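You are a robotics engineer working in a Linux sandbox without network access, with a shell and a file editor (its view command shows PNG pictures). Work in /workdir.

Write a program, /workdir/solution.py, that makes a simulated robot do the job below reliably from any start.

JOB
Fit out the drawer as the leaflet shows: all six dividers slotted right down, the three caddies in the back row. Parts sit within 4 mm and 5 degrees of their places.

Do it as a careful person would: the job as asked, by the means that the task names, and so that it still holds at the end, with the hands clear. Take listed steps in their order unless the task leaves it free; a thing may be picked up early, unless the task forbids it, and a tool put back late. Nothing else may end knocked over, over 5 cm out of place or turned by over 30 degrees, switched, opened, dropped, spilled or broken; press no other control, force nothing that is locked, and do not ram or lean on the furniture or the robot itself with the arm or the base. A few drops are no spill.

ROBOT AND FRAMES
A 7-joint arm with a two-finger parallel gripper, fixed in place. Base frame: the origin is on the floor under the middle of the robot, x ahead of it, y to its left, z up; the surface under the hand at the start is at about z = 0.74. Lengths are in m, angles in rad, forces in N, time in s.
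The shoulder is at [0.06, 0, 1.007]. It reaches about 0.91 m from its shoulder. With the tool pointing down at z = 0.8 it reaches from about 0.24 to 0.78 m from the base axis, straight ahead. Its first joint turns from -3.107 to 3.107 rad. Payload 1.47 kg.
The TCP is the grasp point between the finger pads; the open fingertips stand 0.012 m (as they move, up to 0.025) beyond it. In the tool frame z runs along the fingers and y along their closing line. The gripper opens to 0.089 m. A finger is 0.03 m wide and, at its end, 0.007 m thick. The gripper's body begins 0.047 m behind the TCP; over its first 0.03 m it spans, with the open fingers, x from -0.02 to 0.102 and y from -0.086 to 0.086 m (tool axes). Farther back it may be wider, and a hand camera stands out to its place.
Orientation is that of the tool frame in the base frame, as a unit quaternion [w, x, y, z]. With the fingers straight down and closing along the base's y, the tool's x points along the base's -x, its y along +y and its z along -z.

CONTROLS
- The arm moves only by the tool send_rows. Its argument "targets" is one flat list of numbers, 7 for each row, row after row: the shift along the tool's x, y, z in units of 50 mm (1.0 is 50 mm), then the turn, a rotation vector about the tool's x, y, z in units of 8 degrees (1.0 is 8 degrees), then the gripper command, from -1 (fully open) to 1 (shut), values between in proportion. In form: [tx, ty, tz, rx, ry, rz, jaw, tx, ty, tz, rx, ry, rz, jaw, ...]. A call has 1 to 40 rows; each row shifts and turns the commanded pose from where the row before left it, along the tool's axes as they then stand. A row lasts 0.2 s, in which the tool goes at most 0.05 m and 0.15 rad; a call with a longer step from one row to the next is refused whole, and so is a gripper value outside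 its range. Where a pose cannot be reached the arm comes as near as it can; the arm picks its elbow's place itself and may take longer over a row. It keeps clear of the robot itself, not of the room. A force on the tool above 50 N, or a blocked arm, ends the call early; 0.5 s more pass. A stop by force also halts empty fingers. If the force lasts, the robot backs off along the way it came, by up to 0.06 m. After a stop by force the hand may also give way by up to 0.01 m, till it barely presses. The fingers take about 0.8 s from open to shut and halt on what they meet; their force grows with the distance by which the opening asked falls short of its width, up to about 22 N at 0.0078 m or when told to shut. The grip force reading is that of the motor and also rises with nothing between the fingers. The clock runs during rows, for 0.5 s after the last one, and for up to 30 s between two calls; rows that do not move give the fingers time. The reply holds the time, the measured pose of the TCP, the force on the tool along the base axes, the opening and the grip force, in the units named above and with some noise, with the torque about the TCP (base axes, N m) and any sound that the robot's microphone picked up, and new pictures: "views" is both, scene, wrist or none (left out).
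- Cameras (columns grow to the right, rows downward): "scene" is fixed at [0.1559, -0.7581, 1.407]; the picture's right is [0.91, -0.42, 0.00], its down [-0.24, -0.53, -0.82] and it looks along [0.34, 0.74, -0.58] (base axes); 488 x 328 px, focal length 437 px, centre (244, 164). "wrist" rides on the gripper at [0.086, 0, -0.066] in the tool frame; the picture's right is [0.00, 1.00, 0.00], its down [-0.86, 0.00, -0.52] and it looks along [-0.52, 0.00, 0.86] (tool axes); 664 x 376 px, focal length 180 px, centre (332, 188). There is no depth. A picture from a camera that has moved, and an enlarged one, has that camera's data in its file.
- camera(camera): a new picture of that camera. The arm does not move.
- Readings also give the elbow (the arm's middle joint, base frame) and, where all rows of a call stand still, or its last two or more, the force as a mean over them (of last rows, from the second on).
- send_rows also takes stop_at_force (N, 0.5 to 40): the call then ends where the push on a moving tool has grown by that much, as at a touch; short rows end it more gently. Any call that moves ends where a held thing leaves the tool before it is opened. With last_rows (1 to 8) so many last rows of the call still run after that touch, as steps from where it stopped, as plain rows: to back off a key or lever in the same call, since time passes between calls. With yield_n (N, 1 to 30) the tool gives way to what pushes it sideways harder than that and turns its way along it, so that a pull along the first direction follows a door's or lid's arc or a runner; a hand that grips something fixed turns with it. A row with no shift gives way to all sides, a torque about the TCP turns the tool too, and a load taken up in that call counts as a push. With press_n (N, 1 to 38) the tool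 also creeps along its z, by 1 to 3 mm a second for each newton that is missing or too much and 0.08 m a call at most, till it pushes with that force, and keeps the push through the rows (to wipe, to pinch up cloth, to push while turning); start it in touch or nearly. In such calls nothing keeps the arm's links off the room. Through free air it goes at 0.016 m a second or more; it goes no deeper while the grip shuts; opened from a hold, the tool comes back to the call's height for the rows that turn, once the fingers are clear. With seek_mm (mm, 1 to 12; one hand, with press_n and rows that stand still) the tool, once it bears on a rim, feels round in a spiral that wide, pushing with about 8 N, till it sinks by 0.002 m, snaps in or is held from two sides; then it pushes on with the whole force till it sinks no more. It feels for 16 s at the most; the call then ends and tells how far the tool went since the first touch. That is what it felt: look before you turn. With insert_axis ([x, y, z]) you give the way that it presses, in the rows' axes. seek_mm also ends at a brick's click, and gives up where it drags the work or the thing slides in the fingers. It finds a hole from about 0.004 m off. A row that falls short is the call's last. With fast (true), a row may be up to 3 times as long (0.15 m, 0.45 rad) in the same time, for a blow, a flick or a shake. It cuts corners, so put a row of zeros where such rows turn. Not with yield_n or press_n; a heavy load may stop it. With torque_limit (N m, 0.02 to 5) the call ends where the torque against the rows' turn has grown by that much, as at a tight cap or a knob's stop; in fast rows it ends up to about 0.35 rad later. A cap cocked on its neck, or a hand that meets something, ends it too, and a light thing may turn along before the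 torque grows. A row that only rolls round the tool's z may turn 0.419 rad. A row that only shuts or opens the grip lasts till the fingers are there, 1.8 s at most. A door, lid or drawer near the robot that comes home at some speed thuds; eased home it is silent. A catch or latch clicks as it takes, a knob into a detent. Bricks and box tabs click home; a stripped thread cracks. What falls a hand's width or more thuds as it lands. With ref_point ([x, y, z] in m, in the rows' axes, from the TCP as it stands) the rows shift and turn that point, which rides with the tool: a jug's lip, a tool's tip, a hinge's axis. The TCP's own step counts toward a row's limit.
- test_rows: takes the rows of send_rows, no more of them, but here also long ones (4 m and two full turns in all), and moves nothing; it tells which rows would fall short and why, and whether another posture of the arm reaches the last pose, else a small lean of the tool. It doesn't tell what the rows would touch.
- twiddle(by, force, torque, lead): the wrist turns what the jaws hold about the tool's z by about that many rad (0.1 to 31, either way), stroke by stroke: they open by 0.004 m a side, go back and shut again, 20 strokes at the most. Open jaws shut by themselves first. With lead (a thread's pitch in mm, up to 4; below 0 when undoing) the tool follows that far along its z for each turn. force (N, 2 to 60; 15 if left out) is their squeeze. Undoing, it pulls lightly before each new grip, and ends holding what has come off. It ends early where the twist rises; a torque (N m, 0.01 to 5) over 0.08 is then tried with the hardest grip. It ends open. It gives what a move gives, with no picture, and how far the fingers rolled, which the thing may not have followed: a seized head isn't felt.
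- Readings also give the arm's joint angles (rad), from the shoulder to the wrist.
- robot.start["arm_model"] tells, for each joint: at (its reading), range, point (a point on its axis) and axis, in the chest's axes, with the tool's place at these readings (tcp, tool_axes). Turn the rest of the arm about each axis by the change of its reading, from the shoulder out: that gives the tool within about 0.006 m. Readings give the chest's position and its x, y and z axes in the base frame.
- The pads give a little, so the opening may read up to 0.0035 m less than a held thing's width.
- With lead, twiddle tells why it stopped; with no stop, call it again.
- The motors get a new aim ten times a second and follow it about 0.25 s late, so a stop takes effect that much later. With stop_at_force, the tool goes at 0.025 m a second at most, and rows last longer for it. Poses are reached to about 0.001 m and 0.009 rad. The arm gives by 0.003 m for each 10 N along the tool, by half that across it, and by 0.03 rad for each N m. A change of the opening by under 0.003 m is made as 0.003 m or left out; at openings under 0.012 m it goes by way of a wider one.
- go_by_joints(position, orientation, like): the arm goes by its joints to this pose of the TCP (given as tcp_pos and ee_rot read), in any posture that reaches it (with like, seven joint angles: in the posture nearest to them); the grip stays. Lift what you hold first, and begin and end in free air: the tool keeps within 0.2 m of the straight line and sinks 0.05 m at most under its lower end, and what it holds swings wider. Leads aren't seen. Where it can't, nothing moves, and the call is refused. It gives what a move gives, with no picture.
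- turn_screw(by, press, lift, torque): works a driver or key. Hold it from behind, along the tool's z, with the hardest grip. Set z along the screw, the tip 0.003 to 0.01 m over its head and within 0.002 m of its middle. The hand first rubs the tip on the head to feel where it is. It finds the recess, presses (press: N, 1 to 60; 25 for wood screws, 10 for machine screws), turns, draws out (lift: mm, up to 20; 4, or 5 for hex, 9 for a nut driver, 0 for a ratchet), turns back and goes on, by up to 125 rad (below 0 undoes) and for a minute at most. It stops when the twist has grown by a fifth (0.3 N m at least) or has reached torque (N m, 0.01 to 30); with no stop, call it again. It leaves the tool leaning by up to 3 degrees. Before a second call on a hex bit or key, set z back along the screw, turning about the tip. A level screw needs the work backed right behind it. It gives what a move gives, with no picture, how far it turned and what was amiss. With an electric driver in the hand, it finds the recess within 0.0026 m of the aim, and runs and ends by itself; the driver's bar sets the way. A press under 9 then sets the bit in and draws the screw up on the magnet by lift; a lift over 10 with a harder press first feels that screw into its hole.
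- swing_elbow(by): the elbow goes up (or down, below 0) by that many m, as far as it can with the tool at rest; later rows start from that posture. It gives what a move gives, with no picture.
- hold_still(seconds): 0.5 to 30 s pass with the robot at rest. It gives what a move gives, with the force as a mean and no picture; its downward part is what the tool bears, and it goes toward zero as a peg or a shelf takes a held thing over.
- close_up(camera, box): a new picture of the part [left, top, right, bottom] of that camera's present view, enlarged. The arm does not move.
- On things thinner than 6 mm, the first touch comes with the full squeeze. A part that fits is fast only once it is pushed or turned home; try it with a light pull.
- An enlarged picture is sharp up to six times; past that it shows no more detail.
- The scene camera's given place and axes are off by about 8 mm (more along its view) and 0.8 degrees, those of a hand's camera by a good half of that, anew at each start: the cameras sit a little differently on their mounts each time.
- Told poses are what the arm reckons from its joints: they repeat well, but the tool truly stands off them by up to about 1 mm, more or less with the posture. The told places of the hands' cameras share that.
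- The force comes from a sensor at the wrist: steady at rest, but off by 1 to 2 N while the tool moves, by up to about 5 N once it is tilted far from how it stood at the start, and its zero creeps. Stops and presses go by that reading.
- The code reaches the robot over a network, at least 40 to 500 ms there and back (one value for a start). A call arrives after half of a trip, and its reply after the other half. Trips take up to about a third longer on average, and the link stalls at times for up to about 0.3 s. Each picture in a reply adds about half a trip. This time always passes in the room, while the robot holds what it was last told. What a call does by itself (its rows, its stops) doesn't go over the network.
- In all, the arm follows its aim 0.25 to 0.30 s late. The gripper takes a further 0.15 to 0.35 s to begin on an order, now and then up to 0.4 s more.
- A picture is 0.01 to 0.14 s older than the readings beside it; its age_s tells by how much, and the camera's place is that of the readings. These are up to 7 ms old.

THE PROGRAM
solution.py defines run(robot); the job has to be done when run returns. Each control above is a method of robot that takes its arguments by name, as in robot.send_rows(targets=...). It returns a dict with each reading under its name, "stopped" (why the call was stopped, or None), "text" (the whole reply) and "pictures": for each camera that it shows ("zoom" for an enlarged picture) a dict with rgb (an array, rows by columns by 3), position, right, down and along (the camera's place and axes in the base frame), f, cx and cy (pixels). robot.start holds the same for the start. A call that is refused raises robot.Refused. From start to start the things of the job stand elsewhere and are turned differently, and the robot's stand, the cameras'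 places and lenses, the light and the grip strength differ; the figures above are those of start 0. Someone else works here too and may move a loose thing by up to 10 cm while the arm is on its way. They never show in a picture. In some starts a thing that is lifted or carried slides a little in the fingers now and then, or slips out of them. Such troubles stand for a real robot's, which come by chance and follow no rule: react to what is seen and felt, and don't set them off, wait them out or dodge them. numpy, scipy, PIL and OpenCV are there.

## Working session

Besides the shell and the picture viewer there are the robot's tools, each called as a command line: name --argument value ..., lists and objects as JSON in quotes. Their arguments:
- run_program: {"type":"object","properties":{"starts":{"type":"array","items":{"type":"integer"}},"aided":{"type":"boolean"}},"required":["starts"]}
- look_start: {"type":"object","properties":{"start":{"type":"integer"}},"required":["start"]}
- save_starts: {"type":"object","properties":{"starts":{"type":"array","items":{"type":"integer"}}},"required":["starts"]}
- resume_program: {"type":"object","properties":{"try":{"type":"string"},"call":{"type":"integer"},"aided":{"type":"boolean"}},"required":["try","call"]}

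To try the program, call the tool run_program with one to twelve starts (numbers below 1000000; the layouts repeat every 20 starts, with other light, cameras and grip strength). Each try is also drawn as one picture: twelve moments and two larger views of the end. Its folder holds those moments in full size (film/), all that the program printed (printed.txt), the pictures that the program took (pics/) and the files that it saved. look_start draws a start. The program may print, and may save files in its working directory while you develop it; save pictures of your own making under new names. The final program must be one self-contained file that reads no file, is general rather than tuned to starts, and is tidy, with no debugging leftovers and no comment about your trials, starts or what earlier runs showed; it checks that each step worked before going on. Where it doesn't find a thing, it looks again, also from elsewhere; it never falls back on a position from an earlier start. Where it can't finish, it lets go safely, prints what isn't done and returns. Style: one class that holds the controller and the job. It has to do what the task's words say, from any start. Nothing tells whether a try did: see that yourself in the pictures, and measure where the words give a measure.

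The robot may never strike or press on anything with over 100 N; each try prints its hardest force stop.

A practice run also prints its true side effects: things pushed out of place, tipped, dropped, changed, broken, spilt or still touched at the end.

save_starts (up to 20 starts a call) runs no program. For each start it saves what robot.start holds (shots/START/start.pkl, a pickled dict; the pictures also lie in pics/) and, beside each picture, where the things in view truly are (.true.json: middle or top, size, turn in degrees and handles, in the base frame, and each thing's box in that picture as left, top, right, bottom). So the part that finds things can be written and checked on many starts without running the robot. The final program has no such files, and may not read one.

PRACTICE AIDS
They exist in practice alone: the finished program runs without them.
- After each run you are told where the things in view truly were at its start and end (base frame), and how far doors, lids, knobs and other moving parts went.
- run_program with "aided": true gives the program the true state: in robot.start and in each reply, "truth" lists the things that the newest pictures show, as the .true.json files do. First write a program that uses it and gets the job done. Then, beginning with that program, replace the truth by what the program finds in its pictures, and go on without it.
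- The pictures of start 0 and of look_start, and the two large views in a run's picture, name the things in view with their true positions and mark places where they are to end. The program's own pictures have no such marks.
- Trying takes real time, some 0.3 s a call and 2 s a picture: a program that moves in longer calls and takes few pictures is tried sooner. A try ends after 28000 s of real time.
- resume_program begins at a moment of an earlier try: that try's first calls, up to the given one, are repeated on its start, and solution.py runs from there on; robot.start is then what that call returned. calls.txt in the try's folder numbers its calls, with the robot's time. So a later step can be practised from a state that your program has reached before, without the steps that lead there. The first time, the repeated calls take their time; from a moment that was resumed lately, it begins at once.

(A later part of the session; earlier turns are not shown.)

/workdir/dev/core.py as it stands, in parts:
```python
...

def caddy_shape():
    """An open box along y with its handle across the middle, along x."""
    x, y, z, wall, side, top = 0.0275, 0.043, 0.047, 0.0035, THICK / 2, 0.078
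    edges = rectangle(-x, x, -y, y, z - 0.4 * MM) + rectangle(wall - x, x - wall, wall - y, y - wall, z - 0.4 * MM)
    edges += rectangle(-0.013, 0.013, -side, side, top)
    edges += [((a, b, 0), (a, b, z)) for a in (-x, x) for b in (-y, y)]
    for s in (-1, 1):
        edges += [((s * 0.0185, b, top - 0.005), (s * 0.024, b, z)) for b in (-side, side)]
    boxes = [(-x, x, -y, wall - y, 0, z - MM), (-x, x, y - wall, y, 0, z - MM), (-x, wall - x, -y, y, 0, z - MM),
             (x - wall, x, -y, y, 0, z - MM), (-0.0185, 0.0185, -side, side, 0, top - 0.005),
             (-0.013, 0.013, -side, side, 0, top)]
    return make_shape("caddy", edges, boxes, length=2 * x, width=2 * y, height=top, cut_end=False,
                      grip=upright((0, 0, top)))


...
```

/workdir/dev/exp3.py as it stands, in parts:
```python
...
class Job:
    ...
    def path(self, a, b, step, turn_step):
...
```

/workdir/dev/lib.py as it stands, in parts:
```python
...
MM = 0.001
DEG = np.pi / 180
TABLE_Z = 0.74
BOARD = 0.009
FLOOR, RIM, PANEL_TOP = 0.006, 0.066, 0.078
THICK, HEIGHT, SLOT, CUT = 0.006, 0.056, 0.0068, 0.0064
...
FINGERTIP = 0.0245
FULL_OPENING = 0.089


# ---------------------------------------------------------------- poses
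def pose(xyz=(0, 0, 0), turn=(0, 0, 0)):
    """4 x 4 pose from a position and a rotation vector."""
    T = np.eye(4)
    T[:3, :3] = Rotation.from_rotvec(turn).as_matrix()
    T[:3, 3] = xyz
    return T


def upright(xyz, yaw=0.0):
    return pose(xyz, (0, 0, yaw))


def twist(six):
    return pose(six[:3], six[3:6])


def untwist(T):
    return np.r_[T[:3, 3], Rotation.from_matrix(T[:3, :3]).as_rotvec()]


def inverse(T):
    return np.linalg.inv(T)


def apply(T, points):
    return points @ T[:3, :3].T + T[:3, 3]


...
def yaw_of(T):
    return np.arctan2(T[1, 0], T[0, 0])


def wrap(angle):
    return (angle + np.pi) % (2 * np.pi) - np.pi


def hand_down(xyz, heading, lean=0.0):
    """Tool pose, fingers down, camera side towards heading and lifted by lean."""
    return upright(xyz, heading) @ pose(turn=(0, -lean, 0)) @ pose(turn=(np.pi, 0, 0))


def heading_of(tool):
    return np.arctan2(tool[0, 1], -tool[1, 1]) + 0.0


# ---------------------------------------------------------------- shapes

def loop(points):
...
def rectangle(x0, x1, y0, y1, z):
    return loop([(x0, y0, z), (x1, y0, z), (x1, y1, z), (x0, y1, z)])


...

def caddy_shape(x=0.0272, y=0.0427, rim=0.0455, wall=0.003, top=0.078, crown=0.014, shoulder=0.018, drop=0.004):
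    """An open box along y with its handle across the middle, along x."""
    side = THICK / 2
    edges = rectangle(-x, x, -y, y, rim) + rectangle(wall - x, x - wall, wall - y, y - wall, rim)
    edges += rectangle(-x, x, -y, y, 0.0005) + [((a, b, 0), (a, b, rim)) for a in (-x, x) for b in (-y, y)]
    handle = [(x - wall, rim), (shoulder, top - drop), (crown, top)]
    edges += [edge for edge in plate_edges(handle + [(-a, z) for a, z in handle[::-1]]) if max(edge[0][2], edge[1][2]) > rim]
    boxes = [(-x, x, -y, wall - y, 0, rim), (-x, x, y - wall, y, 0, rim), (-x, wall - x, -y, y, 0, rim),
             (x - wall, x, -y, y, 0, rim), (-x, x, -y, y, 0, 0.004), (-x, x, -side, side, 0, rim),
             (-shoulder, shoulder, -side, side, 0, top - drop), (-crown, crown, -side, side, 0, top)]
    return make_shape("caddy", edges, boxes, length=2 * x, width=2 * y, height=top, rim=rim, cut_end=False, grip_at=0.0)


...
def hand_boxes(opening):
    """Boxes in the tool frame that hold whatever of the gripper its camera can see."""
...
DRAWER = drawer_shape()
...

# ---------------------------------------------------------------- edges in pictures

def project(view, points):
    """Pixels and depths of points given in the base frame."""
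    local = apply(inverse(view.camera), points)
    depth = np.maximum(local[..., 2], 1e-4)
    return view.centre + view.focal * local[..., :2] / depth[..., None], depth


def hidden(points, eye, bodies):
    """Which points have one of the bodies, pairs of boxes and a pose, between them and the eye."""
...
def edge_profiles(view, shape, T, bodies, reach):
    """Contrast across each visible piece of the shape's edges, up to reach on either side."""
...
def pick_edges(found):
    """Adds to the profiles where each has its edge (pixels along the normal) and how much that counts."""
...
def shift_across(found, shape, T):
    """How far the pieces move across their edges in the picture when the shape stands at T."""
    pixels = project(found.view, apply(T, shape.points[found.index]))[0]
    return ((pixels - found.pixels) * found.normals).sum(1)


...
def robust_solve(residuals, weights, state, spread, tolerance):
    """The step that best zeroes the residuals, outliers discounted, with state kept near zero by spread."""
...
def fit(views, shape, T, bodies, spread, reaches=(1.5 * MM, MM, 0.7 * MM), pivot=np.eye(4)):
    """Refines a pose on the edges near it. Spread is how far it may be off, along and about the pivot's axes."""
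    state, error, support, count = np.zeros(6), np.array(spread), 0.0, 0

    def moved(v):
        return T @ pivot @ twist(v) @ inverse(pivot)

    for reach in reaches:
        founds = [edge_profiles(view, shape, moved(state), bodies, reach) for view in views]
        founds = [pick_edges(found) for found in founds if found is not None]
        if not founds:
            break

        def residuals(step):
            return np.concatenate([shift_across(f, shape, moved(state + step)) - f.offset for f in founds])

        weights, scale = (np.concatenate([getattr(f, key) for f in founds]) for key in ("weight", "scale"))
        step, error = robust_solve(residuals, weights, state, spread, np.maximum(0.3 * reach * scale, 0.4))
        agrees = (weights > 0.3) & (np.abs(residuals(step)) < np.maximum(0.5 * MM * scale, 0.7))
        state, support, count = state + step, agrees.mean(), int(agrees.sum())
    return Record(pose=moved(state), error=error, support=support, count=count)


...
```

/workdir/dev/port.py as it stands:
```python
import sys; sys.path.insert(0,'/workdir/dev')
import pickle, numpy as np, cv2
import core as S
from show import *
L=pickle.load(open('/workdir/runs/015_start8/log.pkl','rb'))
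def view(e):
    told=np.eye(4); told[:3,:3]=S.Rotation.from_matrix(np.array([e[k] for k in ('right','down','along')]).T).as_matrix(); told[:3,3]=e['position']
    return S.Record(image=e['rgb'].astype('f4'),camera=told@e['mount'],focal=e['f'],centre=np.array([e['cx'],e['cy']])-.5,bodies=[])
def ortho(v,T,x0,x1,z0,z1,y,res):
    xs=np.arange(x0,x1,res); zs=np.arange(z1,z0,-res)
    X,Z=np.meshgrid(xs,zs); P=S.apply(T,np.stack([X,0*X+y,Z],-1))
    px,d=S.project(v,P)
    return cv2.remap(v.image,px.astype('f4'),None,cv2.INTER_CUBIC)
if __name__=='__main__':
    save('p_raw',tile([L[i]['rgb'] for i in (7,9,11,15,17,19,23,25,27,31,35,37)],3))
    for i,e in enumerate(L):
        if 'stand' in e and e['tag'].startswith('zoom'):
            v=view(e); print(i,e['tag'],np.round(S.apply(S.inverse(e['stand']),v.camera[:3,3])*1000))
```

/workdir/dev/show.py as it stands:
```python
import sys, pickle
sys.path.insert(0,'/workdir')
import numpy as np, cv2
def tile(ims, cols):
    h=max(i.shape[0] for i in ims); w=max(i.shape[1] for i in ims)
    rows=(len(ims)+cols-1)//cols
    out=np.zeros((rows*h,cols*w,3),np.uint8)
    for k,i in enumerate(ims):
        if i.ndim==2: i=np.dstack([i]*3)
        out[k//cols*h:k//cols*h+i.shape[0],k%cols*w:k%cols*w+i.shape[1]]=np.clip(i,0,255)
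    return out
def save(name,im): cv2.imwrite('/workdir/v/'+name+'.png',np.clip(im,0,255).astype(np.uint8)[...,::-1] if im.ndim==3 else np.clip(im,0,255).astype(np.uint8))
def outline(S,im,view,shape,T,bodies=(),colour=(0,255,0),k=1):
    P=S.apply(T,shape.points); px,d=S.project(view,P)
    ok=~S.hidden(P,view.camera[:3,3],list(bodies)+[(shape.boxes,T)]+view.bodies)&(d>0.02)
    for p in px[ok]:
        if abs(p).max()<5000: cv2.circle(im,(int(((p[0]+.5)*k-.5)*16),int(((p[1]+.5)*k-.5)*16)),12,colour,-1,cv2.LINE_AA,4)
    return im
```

View /workdir/v/p_raw.png

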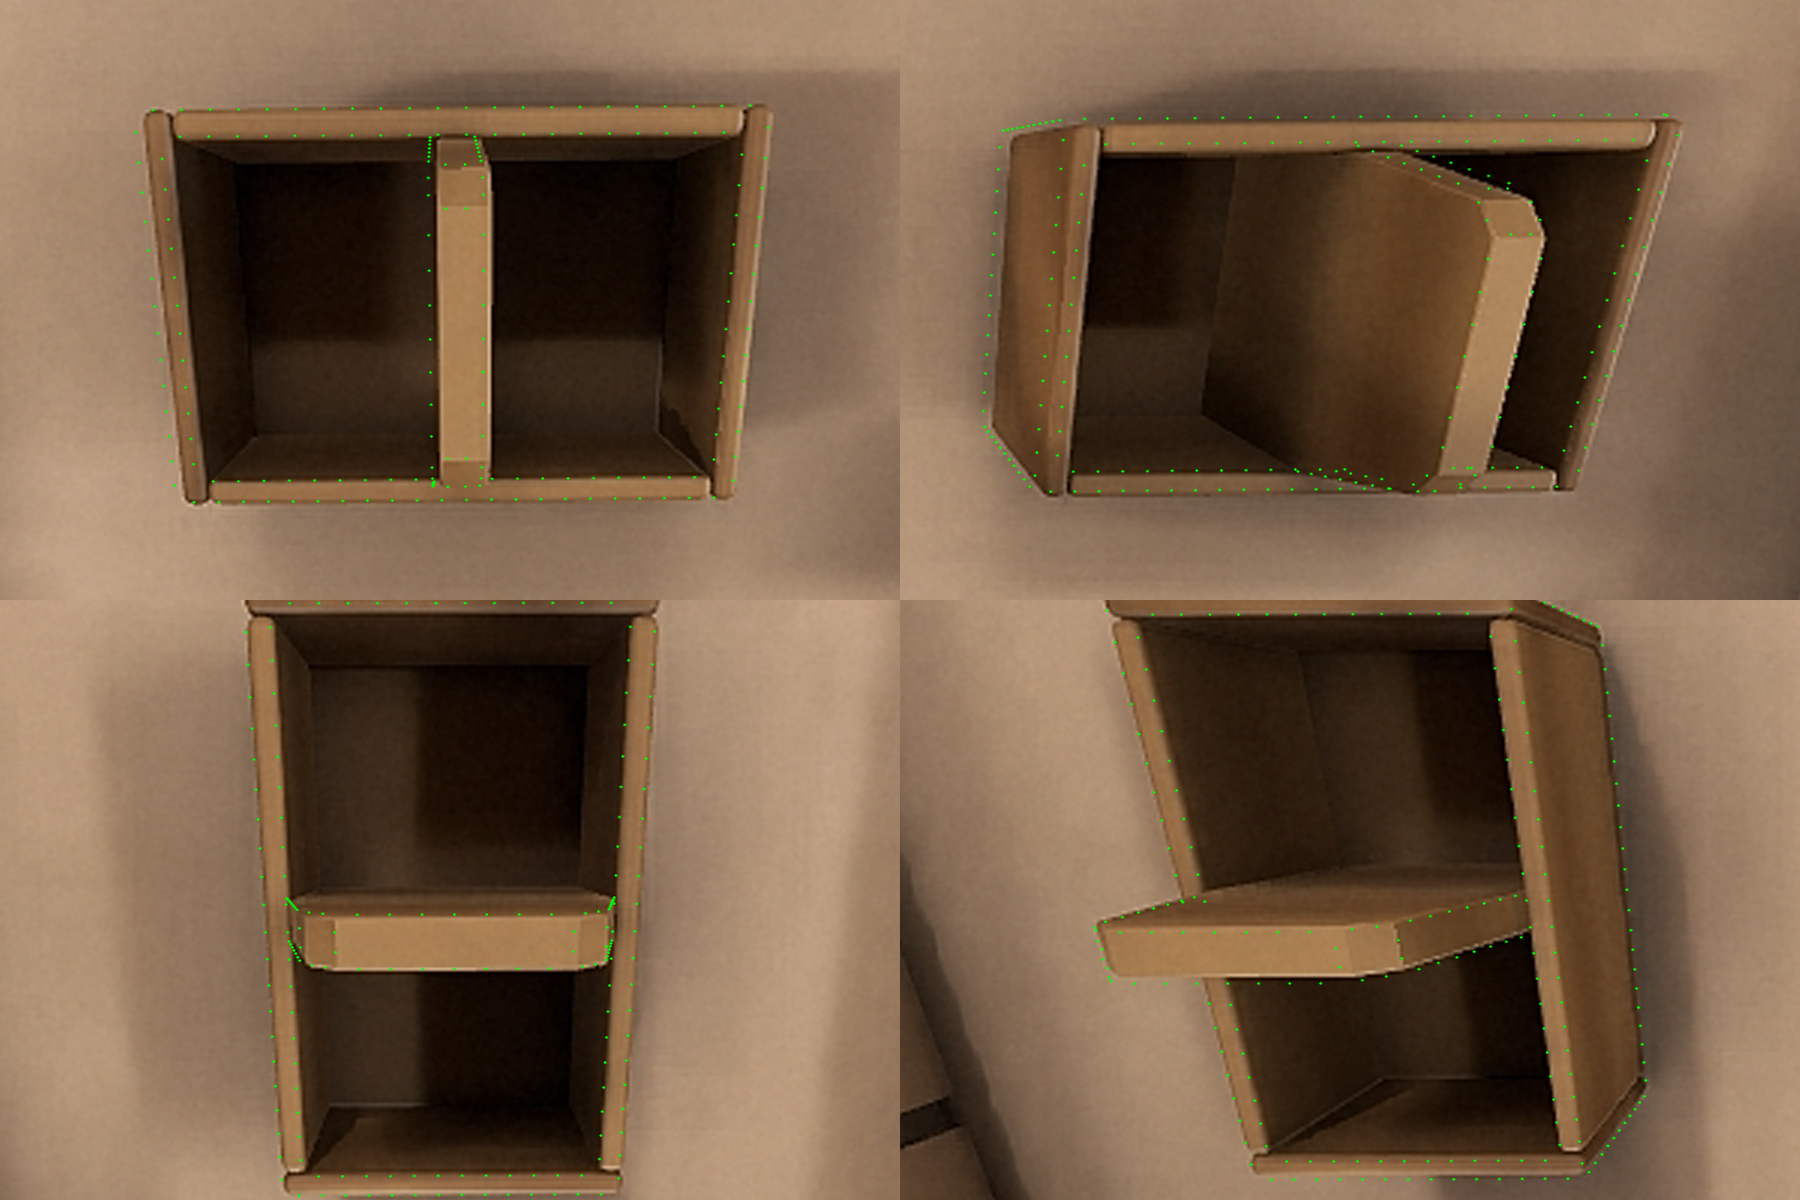

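```bash
cd /workdir/dev; grep -E "cal|handeye|refined|drawer " ../runs/015_start8/full.txt | head -12; cat > fitcaddy.py <<'E'
from port import *
import lib as S
def vw(e):
    v=view(e); v.image=cv2.GaussianBlur(v.image,(0,0),0.7); v.base=v.camera; return v
V=[vw(L[i]) for i in (35,37,39,41)]
T0=L[35]['stand']
p=np.array([0.0272,0.0427,0.045,0.0033,0.079,0.014,0.018,0.005]); st=np.zeros(6+3*4)
def setc(s):
    for k,v in enumerate(V): v.camera=v.base@S.pose(s[6+3*k:9+3*k])
for reach in (1.5e-3,1e-3,1e-3,.7e-3,.7e-3,.5e-3):
    sh=S.caddy_shape(*p); T=T0@S.twist(st); setc(st)
    F=[S.pick_edges(S.edge_profiles(v,sh,T,[],reach)) for v in V]
    def res(d):
        s2=S.caddy_shape(*(p+d[18:])); setc(st+d[:18])
        if len(s2.points)!=len(sh.points): s2=sh
        return np.concatenate([S.shift_across(f,s2,T0@S.twist(st+d[:18]))-f.offset for f in F])
    w=np.concatenate([f.weight for f in F])
    d,e=S.robust_solve(res,w,np.r_[st,0*p],np.array([.005,.005,.001,.002,.002,.02]+[.0005,.0005,.0002]*4+[.002]*8),0.5)
    st+=d[:18]; p+=d[18:]
    print((st*1000).round(2),(p*1000).round(2),np.median(abs(res(0*d))))
print(S.untwist(L[35]['mount'])*1000)
E
python fitcaddy.py | tail -4
```

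```text
 -0.61  0.06  0.03 -0.26  0.84  0.16] [27.4  42.89 44.21  3.55 76.82 14.07 18.03  4.04] 0.1996889384795955
[-0.35 -0.79  1.01  0.7   0.47 -6.93 -0.49 -0.01  0.1  -0.78 -0.59 -0.24
 -0.61  0.06  0.03 -0.26  0.84  0.16] [27.4  42.9  44.2   3.55 76.81 14.07 18.02  4.03] 0.20127712210513918
[-1.18106956  0.2634062   6.93756934  4.47375994  0.31512788 12.25723733]grep: ../runs/015_start8/full.txt: No such file or directory
```

```bash
cd /workdir/dev; python - <<'E'
s=open('lib.py').read()
s=s.replace('def caddy_shape(x=0.0272, y=0.0427, rim=0.0455, wall=0.003, top=0.078, crown=0.014, shoulder=0.018, drop=0.004):','def caddy_shape():')
s=s.replace('''    side = THICK / 2
    edges = rectangle(-x, x, -y, y, rim) +''','''    x, y, rim, wall, side = 0.0274, 0.0429, 0.0453, 0.0035, THICK / 2
    top, crown, shoulder, drop = 0.078, 0.014, 0.018, 0.004
    edges = rectangle(-x, x, -y, y, rim) +''')
s+='''

# ---------------------------------------------------------------- finding things

def edge_map(view):
    """For each direction and pixel, how much it speaks for an edge (above 0) or against one (below 0)."""
    gx, gy = (cv2.Sobel(view.image, cv2.CV_32F, *order, scale=1 / 8) for order in ((1, 0), (0, 1)))
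    xx, xy, yy = (cv2.GaussianBlur((a * b).sum(2), (0, 0), 0.7) for a, b in ((gx, gx), (gx, gy), (gy, gy)))
    across = np.arctan2(2 * xy, xx - yy) / 2
    size = np.sqrt((gx ** 2 + gy ** 2).sum(2))
    rows, columns = np.indices(size.shape, np.float32)
    sides = [cv2.remap(size, columns + s * np.cos(across), rows + s * np.sin(across), cv2.INTER_LINEAR) for s in (-1, 1)]
    strength = (size >= np.maximum(*sides)) * np.clip((size - 1.5) / (size + 2), 0, 1)
    layers = []
    for k in range(DIRECTIONS):
        match = np.clip(2 - np.abs(np.sin(across + np.pi / 2 - k * np.pi / DIRECTIONS)) / 0.17, 0, 1)
        layer = cv2.dilate((strength * match).astype(np.float32), np.ones((3, 3)))
        layers.append(cv2.GaussianBlur(layer, (0, 0), 0.7) - cv2.blur(layer, (25, 25)) / 2 - 0.1)
    layers = np.array(layers)
    layers[:, [0, -1]] = layers[:, :, [0, -1]] = 0
    return layers


def explain(view, shape, T, bodies):
    """Takes the edges of a known thing out of the view's edge map."""
    points = apply(T, shape.points)
    reach = shape.directions @ T[:3, :3].T * shape.spans[:, None] * 0.6
    (starts, depth), (ends, _) = project(view, points - reach), project(view, points + reach)
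    seen = (depth > 0.02) & ~hidden(points, view.camera[:3, 3], bodies + [(shape.boxes, T)])
    mask = np.zeros(view.image.shape[:2], np.uint8)
    cv2.polylines(mask, list(np.stack([starts, ends], 1)[seen].round().astype(np.int32)), False, 1, 4)
    view.edges[:, mask > 0] = np.minimum(view.edges[:, mask > 0], 0)


def edge_scores(views, shape, poses, stride=3):
    """How well the edge maps bear out the shape at each of many poses."""
    points, directions = shape.points[::stride].astype(np.float32), shape.directions[::stride].astype(np.float32)
    scores = np.zeros(len(poses))
    for view in views:
        corner = np.array(view.image.shape[1::-1]) - 1
        for first in range(0, len(poses), 1000):
            M = (inverse(view.camera) @ poses[first:first + 1000]).astype(np.float32)
            local, way = M[:, :3, :3] @ points.T + M[:, :3, 3:], M[:, :3, :3] @ directions.T
            flat = local[:, :2] / np.maximum(local[:, 2:], 1e-3)
            way = way[:, :2] - flat * way[:, 2:]
            layer = np.rint(np.arctan2(way[:, 1], way[:, 0]) * (DIRECTIONS / np.pi)).astype(int) % DIRECTIONS
            column, row = (np.clip(flat[:, k] * view.focal + view.centre[k] + 0.5, 0, corner[k]).astype(int) for k in (0, 1))
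            weight = np.minimum(np.hypot(way[:, 0], way[:, 1]), 1)
            scores[first:first + 1000] += (view.edges[layer, row, column] * weight) @ shape.spans[::stride]
    return scores


def straight_edges(view):
    """The view's unexplained straight edges, as pairs of rays in the base frame."""
    detector = cv2.createLineSegmentDetector(cv2.LSD_REFINE_STD, 1.0, 0.6, 1.0)
    channels = view.image.mean(2), 128 + view.image[..., 0] - view.image[..., 2]
    found = [detector.detect(np.clip(channel, 0, 255).astype(np.uint8))[0] for channel in channels]
    ends = np.concatenate([np.zeros((0, 2, 2))] + [f.reshape(-1, 2, 2) for f in found if f is not None])
    way = ends[:, 1] - ends[:, 0]
    layer = np.rint(np.arctan2(way[:, 1], way[:, 0]) * (DIRECTIONS / np.pi)).astype(int) % DIRECTIONS
    spots = np.clip(ends[:, :1] + np.linspace(0.1, 0.9, 9)[:, None] * way[:, None] + 0.5, 0, np.array(view.image.shape[1::-1]) - 1).astype(int)
    ends = ends[(view.edges[layer[:, None], spots[..., 1], spots[..., 0]].mean(1) > 0.1) & (np.linalg.norm(way, axis=1) > 12)]
    return np.dstack([(ends - view.centre) / view.focal, np.ones((len(ends), 2))]) @ view.camera[:3, :3].T


def level_lines(view, z):
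    """Where the view's straight edges lie if they are level at that height."""
    eye, rays = view.camera[:3, 3], view.rays[(view.rays[:, :, 2] < -0.1).all(1)]
    return eye + rays * (z - eye[2]) / rays[:, :, 2:]


def frames_along(lines):
    """For each line a frame at its start, with x along it and z as far up as can be."""
    x = lines[:, 1] - lines[:, 0]
    y = np.cross((1e-6, 0, 1), x)
    frames = np.tile(np.eye(4), (len(lines), 1, 1))
    for k, axis in enumerate((x, y, np.cross(x, y))):
        frames[:, :3, k] = axis / np.linalg.norm(axis, axis=1, keepdims=True)
    frames[:, :3, 3] = lines[:, 0]
    return frames


def poses_on(lines, edges, rolls=(0,)):
    """All poses that lay one of a shape's edges on one of the lines, end to end."""
    lines, edges = (np.concatenate([pairs, pairs[:, ::-1]]) for pairs in (lines, edges))
    seen, whole = (np.linalg.norm(pairs[:, 1] - pairs[:, 0], axis=1) for pairs in (lines, edges))
    line, edge = np.nonzero((seen[:, None] < whole + 0.012) & (seen[:, None] > np.minimum(0.3 * whole, 0.04)))
    turns = np.array([pose(turn=(roll, 0, 0)) for roll in rolls])
    return (frames_along(lines)[line, None] @ turns @ inverse(frames_along(edges))[edge, None]).reshape(-1, 4, 4)


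def apart(shape, A, B):
    """How far the shape's corners move between two poses."""
    corners = shape.edges[:, 0].T
    return np.linalg.norm((A - B)[..., :3, :3] @ corners + (A - B)[..., :3, 3:], axis=-2).max(-1)


def best_poses(views, shape, poses, count):
    """The best scored of the poses, no two alike."""
    poses, best = poses[np.argsort(-edge_scores(views, shape, poses))[:3000]], []
    while len(poses) and len(best) < count:
        best.append(poses[0])
        twins = [poses[0]] + [poses[0] @ HALF_TURN] * (not shape.cut_end)
        poses = poses[np.min([apart(shape, poses, twin) for twin in twins], axis=0) > 0.005]
    return best


def rim_edges(shape):
    return shape.edges[(np.abs(shape.edges[:, :, 2] - shape.rim) < 1e-6).all(1)]
'''
s=s.replace("FULL_OPENING = 0.089\n","FULL_OPENING = 0.089\nDIRECTIONS = 16\n")
s=s.replace('''# ---------------------------------------------------------------- shapes
''','''HALF_TURN = upright((0, 0, 0), np.pi)


# ---------------------------------------------------------------- shapes
''')
open('lib.py','w').write(s)
E
cat > data.py <<'E'
import sys; sys.path.insert(0,'/workdir/dev')
import pickle, json, glob, time, numpy as np, cv2
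import lib as S
from show import *
np.set_printoptions(precision=2,suppress=True,linewidth=170)
CAMERA_IN_TOOL = S.pose((0.0863, 0, -0.066)) @ S.pose(turn=(0, -0.5439, 0)) @ S.pose(turn=(0, 0, np.pi / 2))
def view(e,mount=None,hand=True,opening=None):
    told=np.eye(4); told[:3,:3]=S.Rotation.from_matrix(np.array([e[k] for k in ('right','down','along')]).T).as_matrix(); told[:3,3]=e['position']
    if mount is None: mount=e.get('mount',np.eye(4))
    tool=told@S.inverse(CAMERA_IN_TOOL)
    return S.Record(rgb=e['rgb'],image=cv2.GaussianBlur(e['rgb'].astype('f4'),(0,0),0.7),told=told,tool=tool,camera=told@mount,focal=e['f'],centre=np.array([e['cx'],e['cy']])-.5,
        bodies=[(S.hand_boxes(e.get('opening',opening)),tool)] if hand else [])
def true_drawer(truth):
    T={t['name']:t for t in truth}
    if 'grooved drawer' in T:
        f=T['grooved drawer']; return S.upright((*f['centre'][:2],0.749),f['yaw']*S.DEG+np.pi/2)@S.pose((0.0175,0,0))
    f=T['full-width divider']; return S.upright((*f['centre'][:2],0.749),f['yaw']*S.DEG)@S.pose((0.012,-0.187,0))
E
cat > t1.py <<'E'
from data import *
for s in range(20):
    st=pickle.load(open(f'/workdir/shots/{s}/start.pkl','rb'))
    d=json.load(open(glob.glob(f'/workdir/shots/{s}/pics/*scene.true.json')[0])); d=d if isinstance(d,list) else d.get('things',d)
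    D=true_drawer(d)
    for cam in ('scene','wrist'):
        t=time.time()
        v=view(st['pictures'][cam],hand=cam=='wrist',opening=0.089); v.edges=S.edge_map(v); v.rays=S.straight_edges(v)
        lines=S.level_lines(v,0.749+S.RIM); lines=lines[(np.linalg.norm(lines[:,:,:2],axis=2)<1).all(1)]
        P=S.poses_on(lines,S.rim_edges(S.DRAWER))
        B=S.best_poses([v],S.DRAWER,P,8)
        F=[S.fit([v],S.DRAWER,b,[],(0.02,)*3+(0.02,0.02,0.05),(0.005,0.004,0.003,0.002,0.001)) for b in B]
        F.sort(key=lambda f:-f.count)
        print(s,cam,len(P),'%.1fs'%(time.time()-t),[(int(np.linalg.norm((f.pose-D)[:2,3])*1000),int(S.wrap(S.yaw_of(f.pose)-S.yaw_of(D))/S.DEG),round(float(f.support),2),f.count) for f in F[:4]])
E
python t1.py
```

```text
0 scene 19308 0.9s [(7, 0, 0.83, 585), (7, 0, 0.83, 585), (7, 0, 0.83, 585), (5, 0, 0.72, 509)]
0 wrist 23408 1.1s [(7, 0, 0.91, 606), (7, 0, 0.91, 605), (7, -179, 0.79, 533), (8, 0, 0.69, 510)]
1 scene 18776 0.8s [(3, 0, 0.94, 638), (3, 0, 0.94, 638), (3, 0, 0.93, 636), (3, 0, 0.93, 636)]
1 wrist 17540 1.0s [(1, 0, 0.9, 662), (1, 0, 0.9, 662), (1, 0, 0.9, 661), (1, 0, 0.9, 661)]
2 scene 20864 1.0s [(18, 0, 0.93, 634), (18, 0, 0.93, 633), (18, 0, 0.93, 633), (13, 179, 0.71, 555)]
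2 wrist 20296 0.8s [(3, 0, 0.94, 363), (274, -173, 0.51, 256), (299, -82, 0.44, 256), (299, -84, 0.44, 248)]
3 scene 19592 0.8s [(8, 0, 0.93, 633), (8, 0, 0.93, 633), (8, 0, 0.93, 633), (8, 0, 0.93, 633)]
3 wrist 19780 0.7s [(7, 0, 0.72, 452), (18, 0, 0.68, 436), (22, -179, 0.57, 400), (22, -179, 0.56, 398)]
4 scene 16732 0.8s [(4, 0, 0.92, 626), (4, 0, 0.92, 625), (4, 0, 0.92, 625), (16, -178, 0.72, 559)]
4 wrist 18736 1.0s [(5, 0, 0.65, 394), (6, 0, 0.65, 392), (7, 0, 0.59, 382), (7, 0, 0.51, 332)]
5 scene 19544 0.8s [(11, 0, 0.93, 636), (11, 0, 0.93, 636), (11, 0, 0.93, 636), (11, 0, 0.93, 635)]
5 wrist 24524 1.0s [(2, 179, 0.55, 418), (9, 179, 0.57, 384), (13, 179, 0.55, 375), (2, 0, 0.61, 359)]
6 scene 21180 0.9s [(12, 0, 0.92, 628), (12, 0, 0.92, 628), (12, 0, 0.92, 627), (17, -179, 0.76, 594)]
6 wrist 24048 1.0s [(6, 0, 0.82, 626), (6, 0, 0.81, 625), (6, 0, 0.81, 625), (5, 0, 0.69, 513)]
7 scene 17892 0.8s [(12, 0, 0.89, 626), (12, 0, 0.79, 556), (9, 1, 0.77, 542), (3, 0, 0.76, 533)]
7 wrist 20084 1.1s [(4, 0, 0.91, 621), (4, 0, 0.91, 621), (4, 0, 0.91, 621), (4, 0, 0.91, 621)]
8 scene 22380 0.9s [(5, 0, 0.88, 620), (5, 0, 0.88, 619), (5, 0, 0.88, 619), (5, 0, 0.88, 619)]
8 wrist 18132 1.0s [(3, 0, 0.88, 669), (3, 0, 0.88, 669), (3, 0, 0.88, 669), (1, 0, 0.8, 617)]
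9 scene 24804 1.0s [(9, 0, 0.89, 609), (9, 0, 0.89, 609), (9, 0, 0.89, 609), (9, 0, 0.89, 609)]
9 wrist 23272 0.9s [(6, 0, 0.85, 435), (6, 0, 0.85, 435), (6, 0, 0.85, 434), (6, 0, 0.85, 434)]
10 scene 19036 0.8s [(6, 0, 0.92, 625), (6, 0, 0.92, 625), (6, 0, 0.92, 625), (6, 0, 0.92, 625)]
10 wrist 20044 1.1s [(3, 0, 0.73, 503), (18, 0, 0.65, 444), (14, 0, 0.64, 444), (14, 0, 0.63, 438)]
11 scene 19164 0.9s [(9, 0, 0.85, 599), (9, 0, 0.85, 599), (9, 0, 0.85, 599), (9, 0, 0.85, 599)]
11 wrist 19756 1.0s [(9, 0, 0.86, 567), (11, 0, 0.72, 466), (2, 0, 0.7, 463), (12, -179, 0.61, 411)]
12 scene 15612 0.8s [(12, 0, 0.89, 607), (12, 0, 0.89, 607), (12, 0, 0.89, 605), (12, 0, 0.89, 604)]
12 wrist 20672 1.0s [(6, 0, 0.67, 381), (6, 0, 0.67, 381), (21, 0, 0.62, 357), (12, 0, 0.63, 349)]
13 scene 20600 0.8s [(5, 0, 0.93, 630), (5, 0, 0.92, 629), (5, 0, 0.92, 629), (5, 0, 0.92, 629)]
13 wrist 24508 1.0s [(3, 0, 0.79, 501), (16, 0, 0.72, 456), (5, 0, 0.69, 435), (14, 0, 0.62, 398)]
14 scene 18720 0.9s [(11, 0, 0.81, 570), (11, 0, 0.81, 569), (11, 0, 0.81, 569), (11, 0, 0.81, 569)]
14 wrist 18892 1.0s [(15, 0, 0.64, 515), (15, 0, 0.64, 514), (15, 0, 0.64, 511), (19, 0, 0.63, 508)]
15 scene 21020 0.9s [(32, 0, 0.81, 568), (20, 0, 0.75, 526), (20, 0, 0.75, 524), (20, 0, 0.75, 524)]
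15 wrist 18548 0.9s [(4, -179, 0.78, 463), (9, 178, 0.73, 445), (7, -178, 0.68, 418), (4, 0, 0.92, 415)]
16 scene 17164 0.8s [(3, 0, 0.88, 598), (3, 0, 0.88, 598), (3, 0, 0.88, 597), (18, 1, 0.8, 544)]
16 wrist 20148 1.0s [(12, 0, 0.86, 629), (12, 0, 0.86, 628), (12, 0, 0.86, 627), (12, 0, 0.86, 626)]
17 scene 19288 0.8s [(15, 0, 0.9, 615), (15, 0, 0.9, 615), (15, 0, 0.9, 615), (15, 0, 0.9, 615)]
17 wrist 21288 1.0s [(2, 0, 0.92, 632), (2, 0, 0.92, 632), (2, 0, 0.92, 632), (2, -179, 0.74, 575)]
18 scene 18356 0.8s [(22, 179, 0.75, 586), (18, 0, 0.82, 560), (26, 0, 0.82, 558), (26, 0, 0.82, 558)]
18 wrist 23172 1.0s [(3, 0, 0.85, 463), (3, 0, 0.85, 463), (3, 0, 0.85, 462), (3, 0, 0.85, 462)]
19 scene 16256 0.9s [(11, 0, 0.91, 624), (16, -179, 0.76, 589), (19, 0, 0.82, 560), (18, 0, 0.82, 559)]
19 wrist 19648 1.0s [(2, 0, 0.92, 637), (2, 0, 0.92, 632), (2, -179, 0.71, 552), (2, 0, 0.77, 532)]
```

```bash
cd /workdir/dev; python - <<'E'
s=open('lib.py').read()
s=s.replace("return Record(pose=moved(state), error=error, support=support, count=count)","return Record(shape=shape, pose=moved(state), error=error, support=support, count=count, merit=count * support ** 2)")
s+='''

def prepare(views, known=()):
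    """Gives the views their edge maps and straight edges, without those of the known things."""
    bodies = [(thing.shape.boxes, thing.pose) for thing in known]
    for view in views:
        view.edges = edge_map(view)
        for thing in known:
            explain(view, thing.shape, thing.pose, bodies)
        view.rays = straight_edges(view)


def spot_drawer(view):
    """The likeliest pose of the drawer in one picture from a camera whose place is known only roughly."""
    prepare([view])
    fits = []
    for error in (-0.008, 0, 0.008):
        lines = level_lines(view, TABLE_Z + BOARD + RIM + error)
        poses = poses_on(lines[(np.linalg.norm(lines[..., :2], axis=2) < 1).all(1)], rim_edges(DRAWER))
        for T in best_poses([view], DRAWER, poses, 3):
            fits += [fit([view], DRAWER, T @ turn, [], (0.02,) * 5 + (0.05,), (0.004, 0.003, 0.002, MM), pose((0, 0, RIM)))
                     for turn in (np.eye(4), HALF_TURN)]
    return max(fits, key=lambda found: found.merit, default=Record(support=0, count=0))


def solve_mount(views, sightings):
    """The camera's offset from its told place and the drawer's pose that together explain all the views."""
    start = upright(sightings[0].pose[:3, 3], yaw_of(sightings[0].pose))
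    corners = np.array([(x, y, RIM) for x in (-0.13, 0.13) for y in (-0.15, 0.15)])
    relative = [inverse(view.camera) @ sighting.pose for view, sighting in zip(views, sightings)]
    state, spread = np.zeros(12), np.array([0.01] * 3 + [0.02] * 3 + [0.05] * 3 + [0.002, 0.002, 0.1])

    def drawer_for(step):
        for view in views:
            view.camera = view.told @ twist((state + step)[:6])
        return start @ twist((state + step)[6:])

    def corner_gaps(step):
        expected = apply(drawer_for(step), corners)
        return np.ravel([apply(view.camera @ seen, corners) - expected for view, seen in zip(views, relative)]) / MM

    def edge_gaps(step):
        drawer = drawer_for(step)
        return np.concatenate([shift_across(found, DRAWER, drawer) - found.offset for found in founds])

    for _ in range(3):
        state = state + robust_solve(corner_gaps, 1.0, state, spread, 1.5)[0]
    for reach in (2 * MM, 1.5 * MM, MM):
        drawer = drawer_for(0)
        founds = [pick_edges(edge_profiles(view, DRAWER, drawer, [], reach)) for view in views]
        state = state + robust_solve(edge_gaps, np.concatenate([f.weight for f in founds]), state, spread, 0.5)[0]
    return twist(state[:6]), drawer_for(0), np.mean(np.abs(edge_gaps(0)) < 0.8)
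'''
open('lib.py','w').write(s)
E
cat > t2.py <<'E'
from data import *
for f in sorted(glob.glob('/workdir/runs/01[2-5]*/log.pkl')):
    if f.split('/')[-2] in ('013_start0','013_start1','013_start2','013_start3','013_start4') or ('014' in f and f.split('/')[-2][-2:] not in ('16','17')): continue
    L=pickle.load(open(f,'rb')); t=time.time()
    V=[view(e,np.eye(4)) for e in L if e['tag']=='cal']
    F=[S.spot_drawer(v) for v in V]
    m,D,q=S.solve_mount(V,F)
    old=[e for e in L if e['tag']!='cal']
    tr=true_drawer(L[0]['truth'])
    per=[S.untwist(S.inverse(D)@S.fit([v],S.DRAWER,D,[],(0.01,0.01,0.0005,0.001,0.001,0.05)).pose)[[0,1,5]]*1000 for v in V]
    print(f.split('/')[-2],'%.0fs'%(time.time()-t),np.array([x.support for x in F]),'q %.2f'%q,'dmount',S.untwist(S.inverse(old[0]['mount'])@m)*1000,'D',S.untwist(S.inverse(tr)@D)*1000,'per',np.abs(per).max(0))
E
python t2.py
```

```text
012_start0 11s [0.91 0.96 0.99 0.96] q 0.96 dmount [-0.01 -0.03 -0.04 -0.11  0.01  0.11] D [-0.38  0.24 -1.78  0.3   1.85  0.02] per [0.08 0.05 0.21]
012_start1 10s [0.95 0.93 0.98 0.89] q 0.95 dmount [ 0.01 -0.02  0.   -0.04 -0.03 -0.05] D [ 0.37 -0.42 -1.02  0.47 -1.32 -4.55] per [0.08 0.12 0.17]Traceback (most recent call last):
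  File "/workdir/dev/t2.py", line 7, in <module>
    m,D,q=S.solve_mount(V,F)
          ~~~~~~~~~~~~~^^^^^
  File "/workdir/dev/lib.py", line 451, in solve_mount
    start = upright(sightings[0].pose[:3, 3], yaw_of(sightings[0].pose))
                    ~~~~~~~~~^^^
IndexError: list index out of range
```

```bash
cd /workdir/dev; sed -i "s/    F=\[S.spot_drawer/    if len(V)<4: continue\n    F=[S.spot_drawer/; s/('013_start0','013_start1','013_start2','013_start3','013_start4')/('013_start0','013_start1','013_start3')/" t2.py; python t2.py
```

```text
012_start0 11s [0.91 0.96 0.99 0.96] q 0.96 dmount [-0.01 -0.03 -0.04 -0.11  0.01  0.11] D [-0.38  0.24 -1.78  0.3   1.85  0.02] per [0.08 0.05 0.21]
012_start1 10s [0.95 0.93 0.98 0.89] q 0.95 dmount [ 0.01 -0.02  0.   -0.04 -0.03 -0.05] D [ 0.37 -0.42 -1.02  0.47 -1.32 -4.55] per [0.08 0.12 0.17]
012_start3 11s [0.96 0.96 0.99 0.94] q 0.96 dmount [-0.05  0.   -0.02 -0.08  0.15 -0.08] D [-0.41  0.3  -0.65 -0.59 -0.03  7.35] per [0.17 0.33 0.79]
012_start6 10s [0.92 0.96 0.99 0.96] q 0.97 dmount [ 0.03  0.03  0.02  0.18 -0.11  0.02] D [ 0.21  0.65 -0.78  0.54 -0.5  -1.55] per [0.02 0.08 0.25]
012_start7 9s [0.96 0.97 1.   0.95] q 0.98 dmount [ 0.01 -0.02 -0.01 -0.04 -0.01  0.08] D [ 0.93  0.27 -1.16 -0.37  0.1  -2.8 ] per [0.04 0.07 0.55]
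012_start8 9s [0.96 0.95 0.97 0.93] q 0.96 dmount [ 0.02 -0.05 -0.03 -0.19 -0.07  0.13] D [-0.28 -0.33 -0.22 -1.11  2.46 -1.91] per [0.09 0.17 0.81]
013_start10 9s [0.96 0.92 0.96 0.92] q 0.95 dmount [-0.02 -0.01  0.03  0.03  0.11 -0.37] D [ 0.46  1.81 -0.02 -0.78 -0.71 10.45] per [0.09 0.13 0.83]
013_start11 9s [0.94 0.93 0.97 0.96] q 0.96 dmount [ 0.01 -0.   -0.   -0.   -0.02 -0.05] D [ 1.69  0.5  -0.43  0.02 -2.49 -4.97] per [0.11 0.08 0.71]
013_start12 10s [0.96 0.94 0.99 0.94] q 0.96 dmount [ 0.01  0.01 -0.03  0.02 -0.03 -0.03] D [ 1.93  0.52 -0.32  1.17 -0.44  1.41] per [0.12 0.22 0.53]
013_start13 10s [0.96 0.93 0.98 0.93] q 0.96 dmount [-0.01  0.01 -0.    0.05  0.01 -0.05] D [ 0.54  1.17 -0.25  0.74 -0.39  1.22] per [0.13 0.19 0.36]
013_start14 9s [0.96 0.93 0.98 0.87] q 0.96 dmount [ 0.03 -0.01 -0.01 -0.05 -0.1  -0.06] D [ 0.77  0.52 -0.85  2.51 -1.2  -4.99] per [0.05 0.08 0.8 ]
013_start15 10s [0.93 0.89 0.97 0.89] q 0.94 dmount [ 0.   -0.01 -0.01  0.02 -0.01  0.01] D [ 1.98  0.1  -0.72  1.42 -0.19 -1.  ] per [0.04 0.07 0.3 ]
013_start2 10s [0.96 0.94 0.99 0.95] q 0.96 dmount [-0.   -0.02 -0.01 -0.05 -0.   -0.02] D [ 1.49 -0.51 -0.36  0.13  0.06 -2.15] per [0.06 0.15 0.39]
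013_start4 9s [0.88 0.8  0.95 0.88] q 0.90 dmount [ 0.05  0.07  0.05  0.39 -0.18 -0.11] D [ 1.25  0.55 -0.83  0.42 -2.11 -1.05] per [0.05 0.12 0.43]
013_start9 11s [0.93 0.94 0.98 0.92] q 0.95 dmount [ 0.01 -0.01 -0.01 -0.03 -0.03 -0.03] D [ 1.14  0.76 -0.85  0.57 -0.42 -1.09] per [0.02 0.02 0.15]
015_start8 10s [0.96 0.96 0.98 0.91] q 0.95 dmount [-0.04 -0.02 -0.01 -0.1   0.1   0.01] D [-0.01 -0.42 -0.06 -0.99  1.59 -8.1 ] per [0.13 0.22 0.61]
```

```bash
cd /workdir/dev; cat > tap.py <<'E'


# ---- development wrapper
import inspect, pickle, sys, time, traceback
np.set_printoptions(precision=2, suppress=True, linewidth=200)
TRACE = open('trace.txt', 'w')


def trace(*a):
    print(*a, file=TRACE, flush=True)
    if str(a[0]).startswith('!'): print(*a)


class Tap:
    def __init__(s, robot):
        s.robot, s.start, s.Refused, s.log, s.job, s.calls = robot, robot.start, robot.Refused, [], None, 0

    def __getattr__(s, name):
        def call(**k):
            r = getattr(s.robot, name)(**k)
            s.calls += 1
            j = s.job
            tag = '/'.join([f.function for f in inspect.stack(0)[1:8] if f.function not in ('call', 'run', '<module>', 'look', '<listcomp>', '<genexpr>')][::-1])
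            if r.get('stopped') or 'heard' in r['text']:
                trace('   stop', s.calls, r.get('time'), tag, r.get('stopped', '') and r['stopped'][:60], [l for l in r['text'].split('\n') if 'heard' in l])
            for cam, p in (r.get('pictures') or {}).items():
                extra = getattr(j, 'state', lambda: {})()
                e = dict(p, tag=tag, cam=cam, call=s.calls, time=r.get('time'), opening=j.reply['opening'], mount=j.mount, drawer=getattr(j, 'drawer', None), truth=r.get('truth'), **extra)
                e['jpg'] = cv2.imencode('.png', e.pop('rgb'))[1]
                s.log.append(e)
            return r
        return call


def run(robot):
    tap = Tap(robot)
    tap.job = Job(tap)
    t0 = time.process_time()
    try:
        MAIN(tap.job)
    except Exception:
        trace('! CRASH', traceback.format_exc()[-900:])
    finally:
        pickle.dump(tap.log, open('log.pkl', 'wb'))
        trace('! end: calls', tap.calls, 'pics', len(tap.log), 'time', tap.job.reply.get('time'), 'cpu', int(time.process_time() - t0))
E
cat > job.py <<'E'


# ---------------------------------------------------------------- the job

CAMERA_IN_TOOL = pose((0.0863, 0, -0.066)) @ pose(turn=(0, -0.5439, 0)) @ pose(turn=(0, 0, np.pi / 2))
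PICTURE = np.array([664, 376])


class Job:
    def __init__(self, robot):
        self.robot = robot
        self.take(robot.start)
        self.aim = self.tool.copy()
        self.jaw = -1.0
        self.mount = np.eye(4)
        self.shoulder = np.array(robot.start["chest position"]) + robot.start["arm_model"]["point"][0]

    # ------------------------------------------------------------ moving

    def take(self, reply):
        w, x, y, z = reply["ee_rot"]
        self.reply, self.tool = reply, pose(reply["tcp_pos"], Rotation.from_quat([x, y, z, w]).as_rotvec())

    def bearing(self, T):
        return np.arctan2(T[1, 3] - self.shoulder[1], T[0, 3] - self.shoulder[0])

    def wrist_angle(self, T):
        return wrap(heading_of(T) - self.bearing(T))

    def stretch(self, T):
        """How far the wrist is from the shoulder when the tool stands at T."""
        offset = T[:3, 3] - 0.247 * T[:3, 2] - self.shoulder
        along = offset @ T[:3, 2]
        return np.hypot(along, np.linalg.norm(offset - along * T[:3, 2]) - 0.076)

    def path(self, a, b, step):
        """Poses from a to b, turning the way that doesn't wind up the wrist."""
        turn = self.wrist_angle(b) - self.wrist_angle(a) + wrap(self.bearing(b) - self.bearing(a))
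        rest = untwist(inverse(upright((0, 0, 0), turn) @ a) @ b)[3:]
        count = int(max(np.linalg.norm(b[:3, 3] - a[:3, 3]) / step, (abs(turn) + np.linalg.norm(rest)) / 0.12)) + 1
        poses = []
        for k in np.arange(1, count + 1) / count:
            T = upright((0, 0, 0), k * turn) @ a @ pose(turn=k * rest)
            T[:3, 3] = a[:3, 3] + k * (b[:3, 3] - a[:3, 3])
            poses.append(T)
        return poses

    def move(self, *goals, step=0.035, **options):
        """Goes through the goals; tells whether nothing stopped it."""
        poses = [self.aim]
        for goal in goals:
            poses += self.path(poses[-1], goal, step)
        for first in range(0, len(poses) - 1, 40):
            leg = poses[first:first + 41]
            rows = [np.r_[untwist(inverse(a) @ b) / ([0.05] * 3 + [8 * DEG] * 3), self.jaw] for a, b in zip(leg, leg[1:])]
            self.take(self.robot.send_rows(targets=np.ravel(rows).tolist(), views="none", **options))
            self.aim = self.tool.copy() if self.reply["stopped"] else leg[-1]
            if self.reply["stopped"]:
                return False
        return True

    def travel(self, *goals, **options):
        """Goes through free air and makes sure that it got there."""
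        arrived = self.move(*goals, **options)
        miss = untwist(inverse(self.aim) @ self.tool)
        if not arrived or np.abs(miss[:3]).max() > 4 * MM or np.abs(miss[3:]).max() > 0.04:
            self.aim = self.tool.copy()
            raise RuntimeError(self.reply["stopped"] or "the arm fell short")
        self.aim = self.aim @ twist(0.3 * miss)

    def grip(self, opening):
        self.jaw = float(1 - 2 * opening / FULL_OPENING)
        self.take(self.robot.send_rows(targets=[0.0] * 6 + [self.jaw], views="none"))

    def go_by_joints(self, T):
        x, y, z, w = Rotation.from_matrix(T[:3, :3]).as_quat()
        like = [float(q) for q in (self.bearing(T), -0.2, 0, 2.0, 0, 1.3, -self.wrist_angle(T))]
        self.take(self.robot.go_by_joints(position=T[:3, 3].tolist(), orientation=[w, x, y, z], like=like))
        self.aim = self.tool.copy()

    # ------------------------------------------------------------ looking

    def view_of(self, picture, on_hand=True):
        axes = np.array([picture[key] for key in ("right", "down", "along")]).T
        told = pose(picture["position"], Rotation.from_matrix(axes).as_rotvec())
        tool = told @ inverse(CAMERA_IN_TOOL)
        return Record(image=cv2.GaussianBlur(picture["rgb"].astype(np.float32), (0, 0), 0.7), told=told, tool=tool,
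                      camera=told @ self.mount if on_hand else told, focal=picture["f"],
                      centre=np.array([picture["cx"], picture["cy"]]) - 0.5,
                      bodies=[(hand_boxes(self.reply["opening"]), tool)] * on_hand)

    def look(self, box=None):
        if box is None:
            return self.view_of(self.robot.camera(camera="wrist")["pictures"]["wrist"])
        return self.view_of(self.robot.close_up(camera="wrist", box=[int(b) for b in box])["pictures"]["zoom"])

    def viewpoint(self, eye, lean=15 * DEG):
        """The tool pose that has the camera at eye, with the fingers on the robot's side of it."""
        tool = hand_down(eye, self.bearing(pose(eye)), lean)
        return tool @ pose(-CAMERA_IN_TOOL[:3, 3])

    def calibrate(self, guess):
        views, sightings = [], []
        for turn, lean, back, height in ((0, 0, 0, 0.25), (70, 10, 0, 0.22), (0, 35, 0.03, 0.18), (-70, 10, 0, 0.22)):
            heading = self.bearing(guess)
            T = upright(guess[:3, 3], heading) @ hand_down((-back, 0, height), turn * DEG, lean * DEG)
            self.travel(T) if views else self.go_by_joints(T)
            views.append(self.look())
            sightings.append(spot_drawer(views[-1]))
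        self.mount, self.drawer, quality = solve_mount(views, sightings)
        trace('! cal', [round(s.support, 2) for s in sightings], quality)


def MAIN(job):
    found = spot_drawer(job.view_of(job.robot.start["pictures"]["scene"], False))
    job.calibrate(upright((*found.pose[:2, 3], TABLE_Z + BOARD)))
    job.grip(0.018)
    for side in (1, -1):
        spot = apply(job.drawer, np.array((0, side * 0.235, HEIGHT)))
        frame = upright(spot, job.bearing(pose(spot)))
        for dx, dy in ((-0.07, 0), (0.04, -0.08), (0.04, 0.08)):
            job.travel(job.viewpoint(apply(frame, np.array((dx, dy, 0.24)))))
            v = job.look()
            c = project(v, spot)[0]
            job.look(np.r_[np.maximum(c - 150, 0), np.minimum(c + 150, PICTURE)])
E
cat lib.py job.py tap.py > ../solution.py; cd ..; python -c "import solution"
```

```text
(no output)
```

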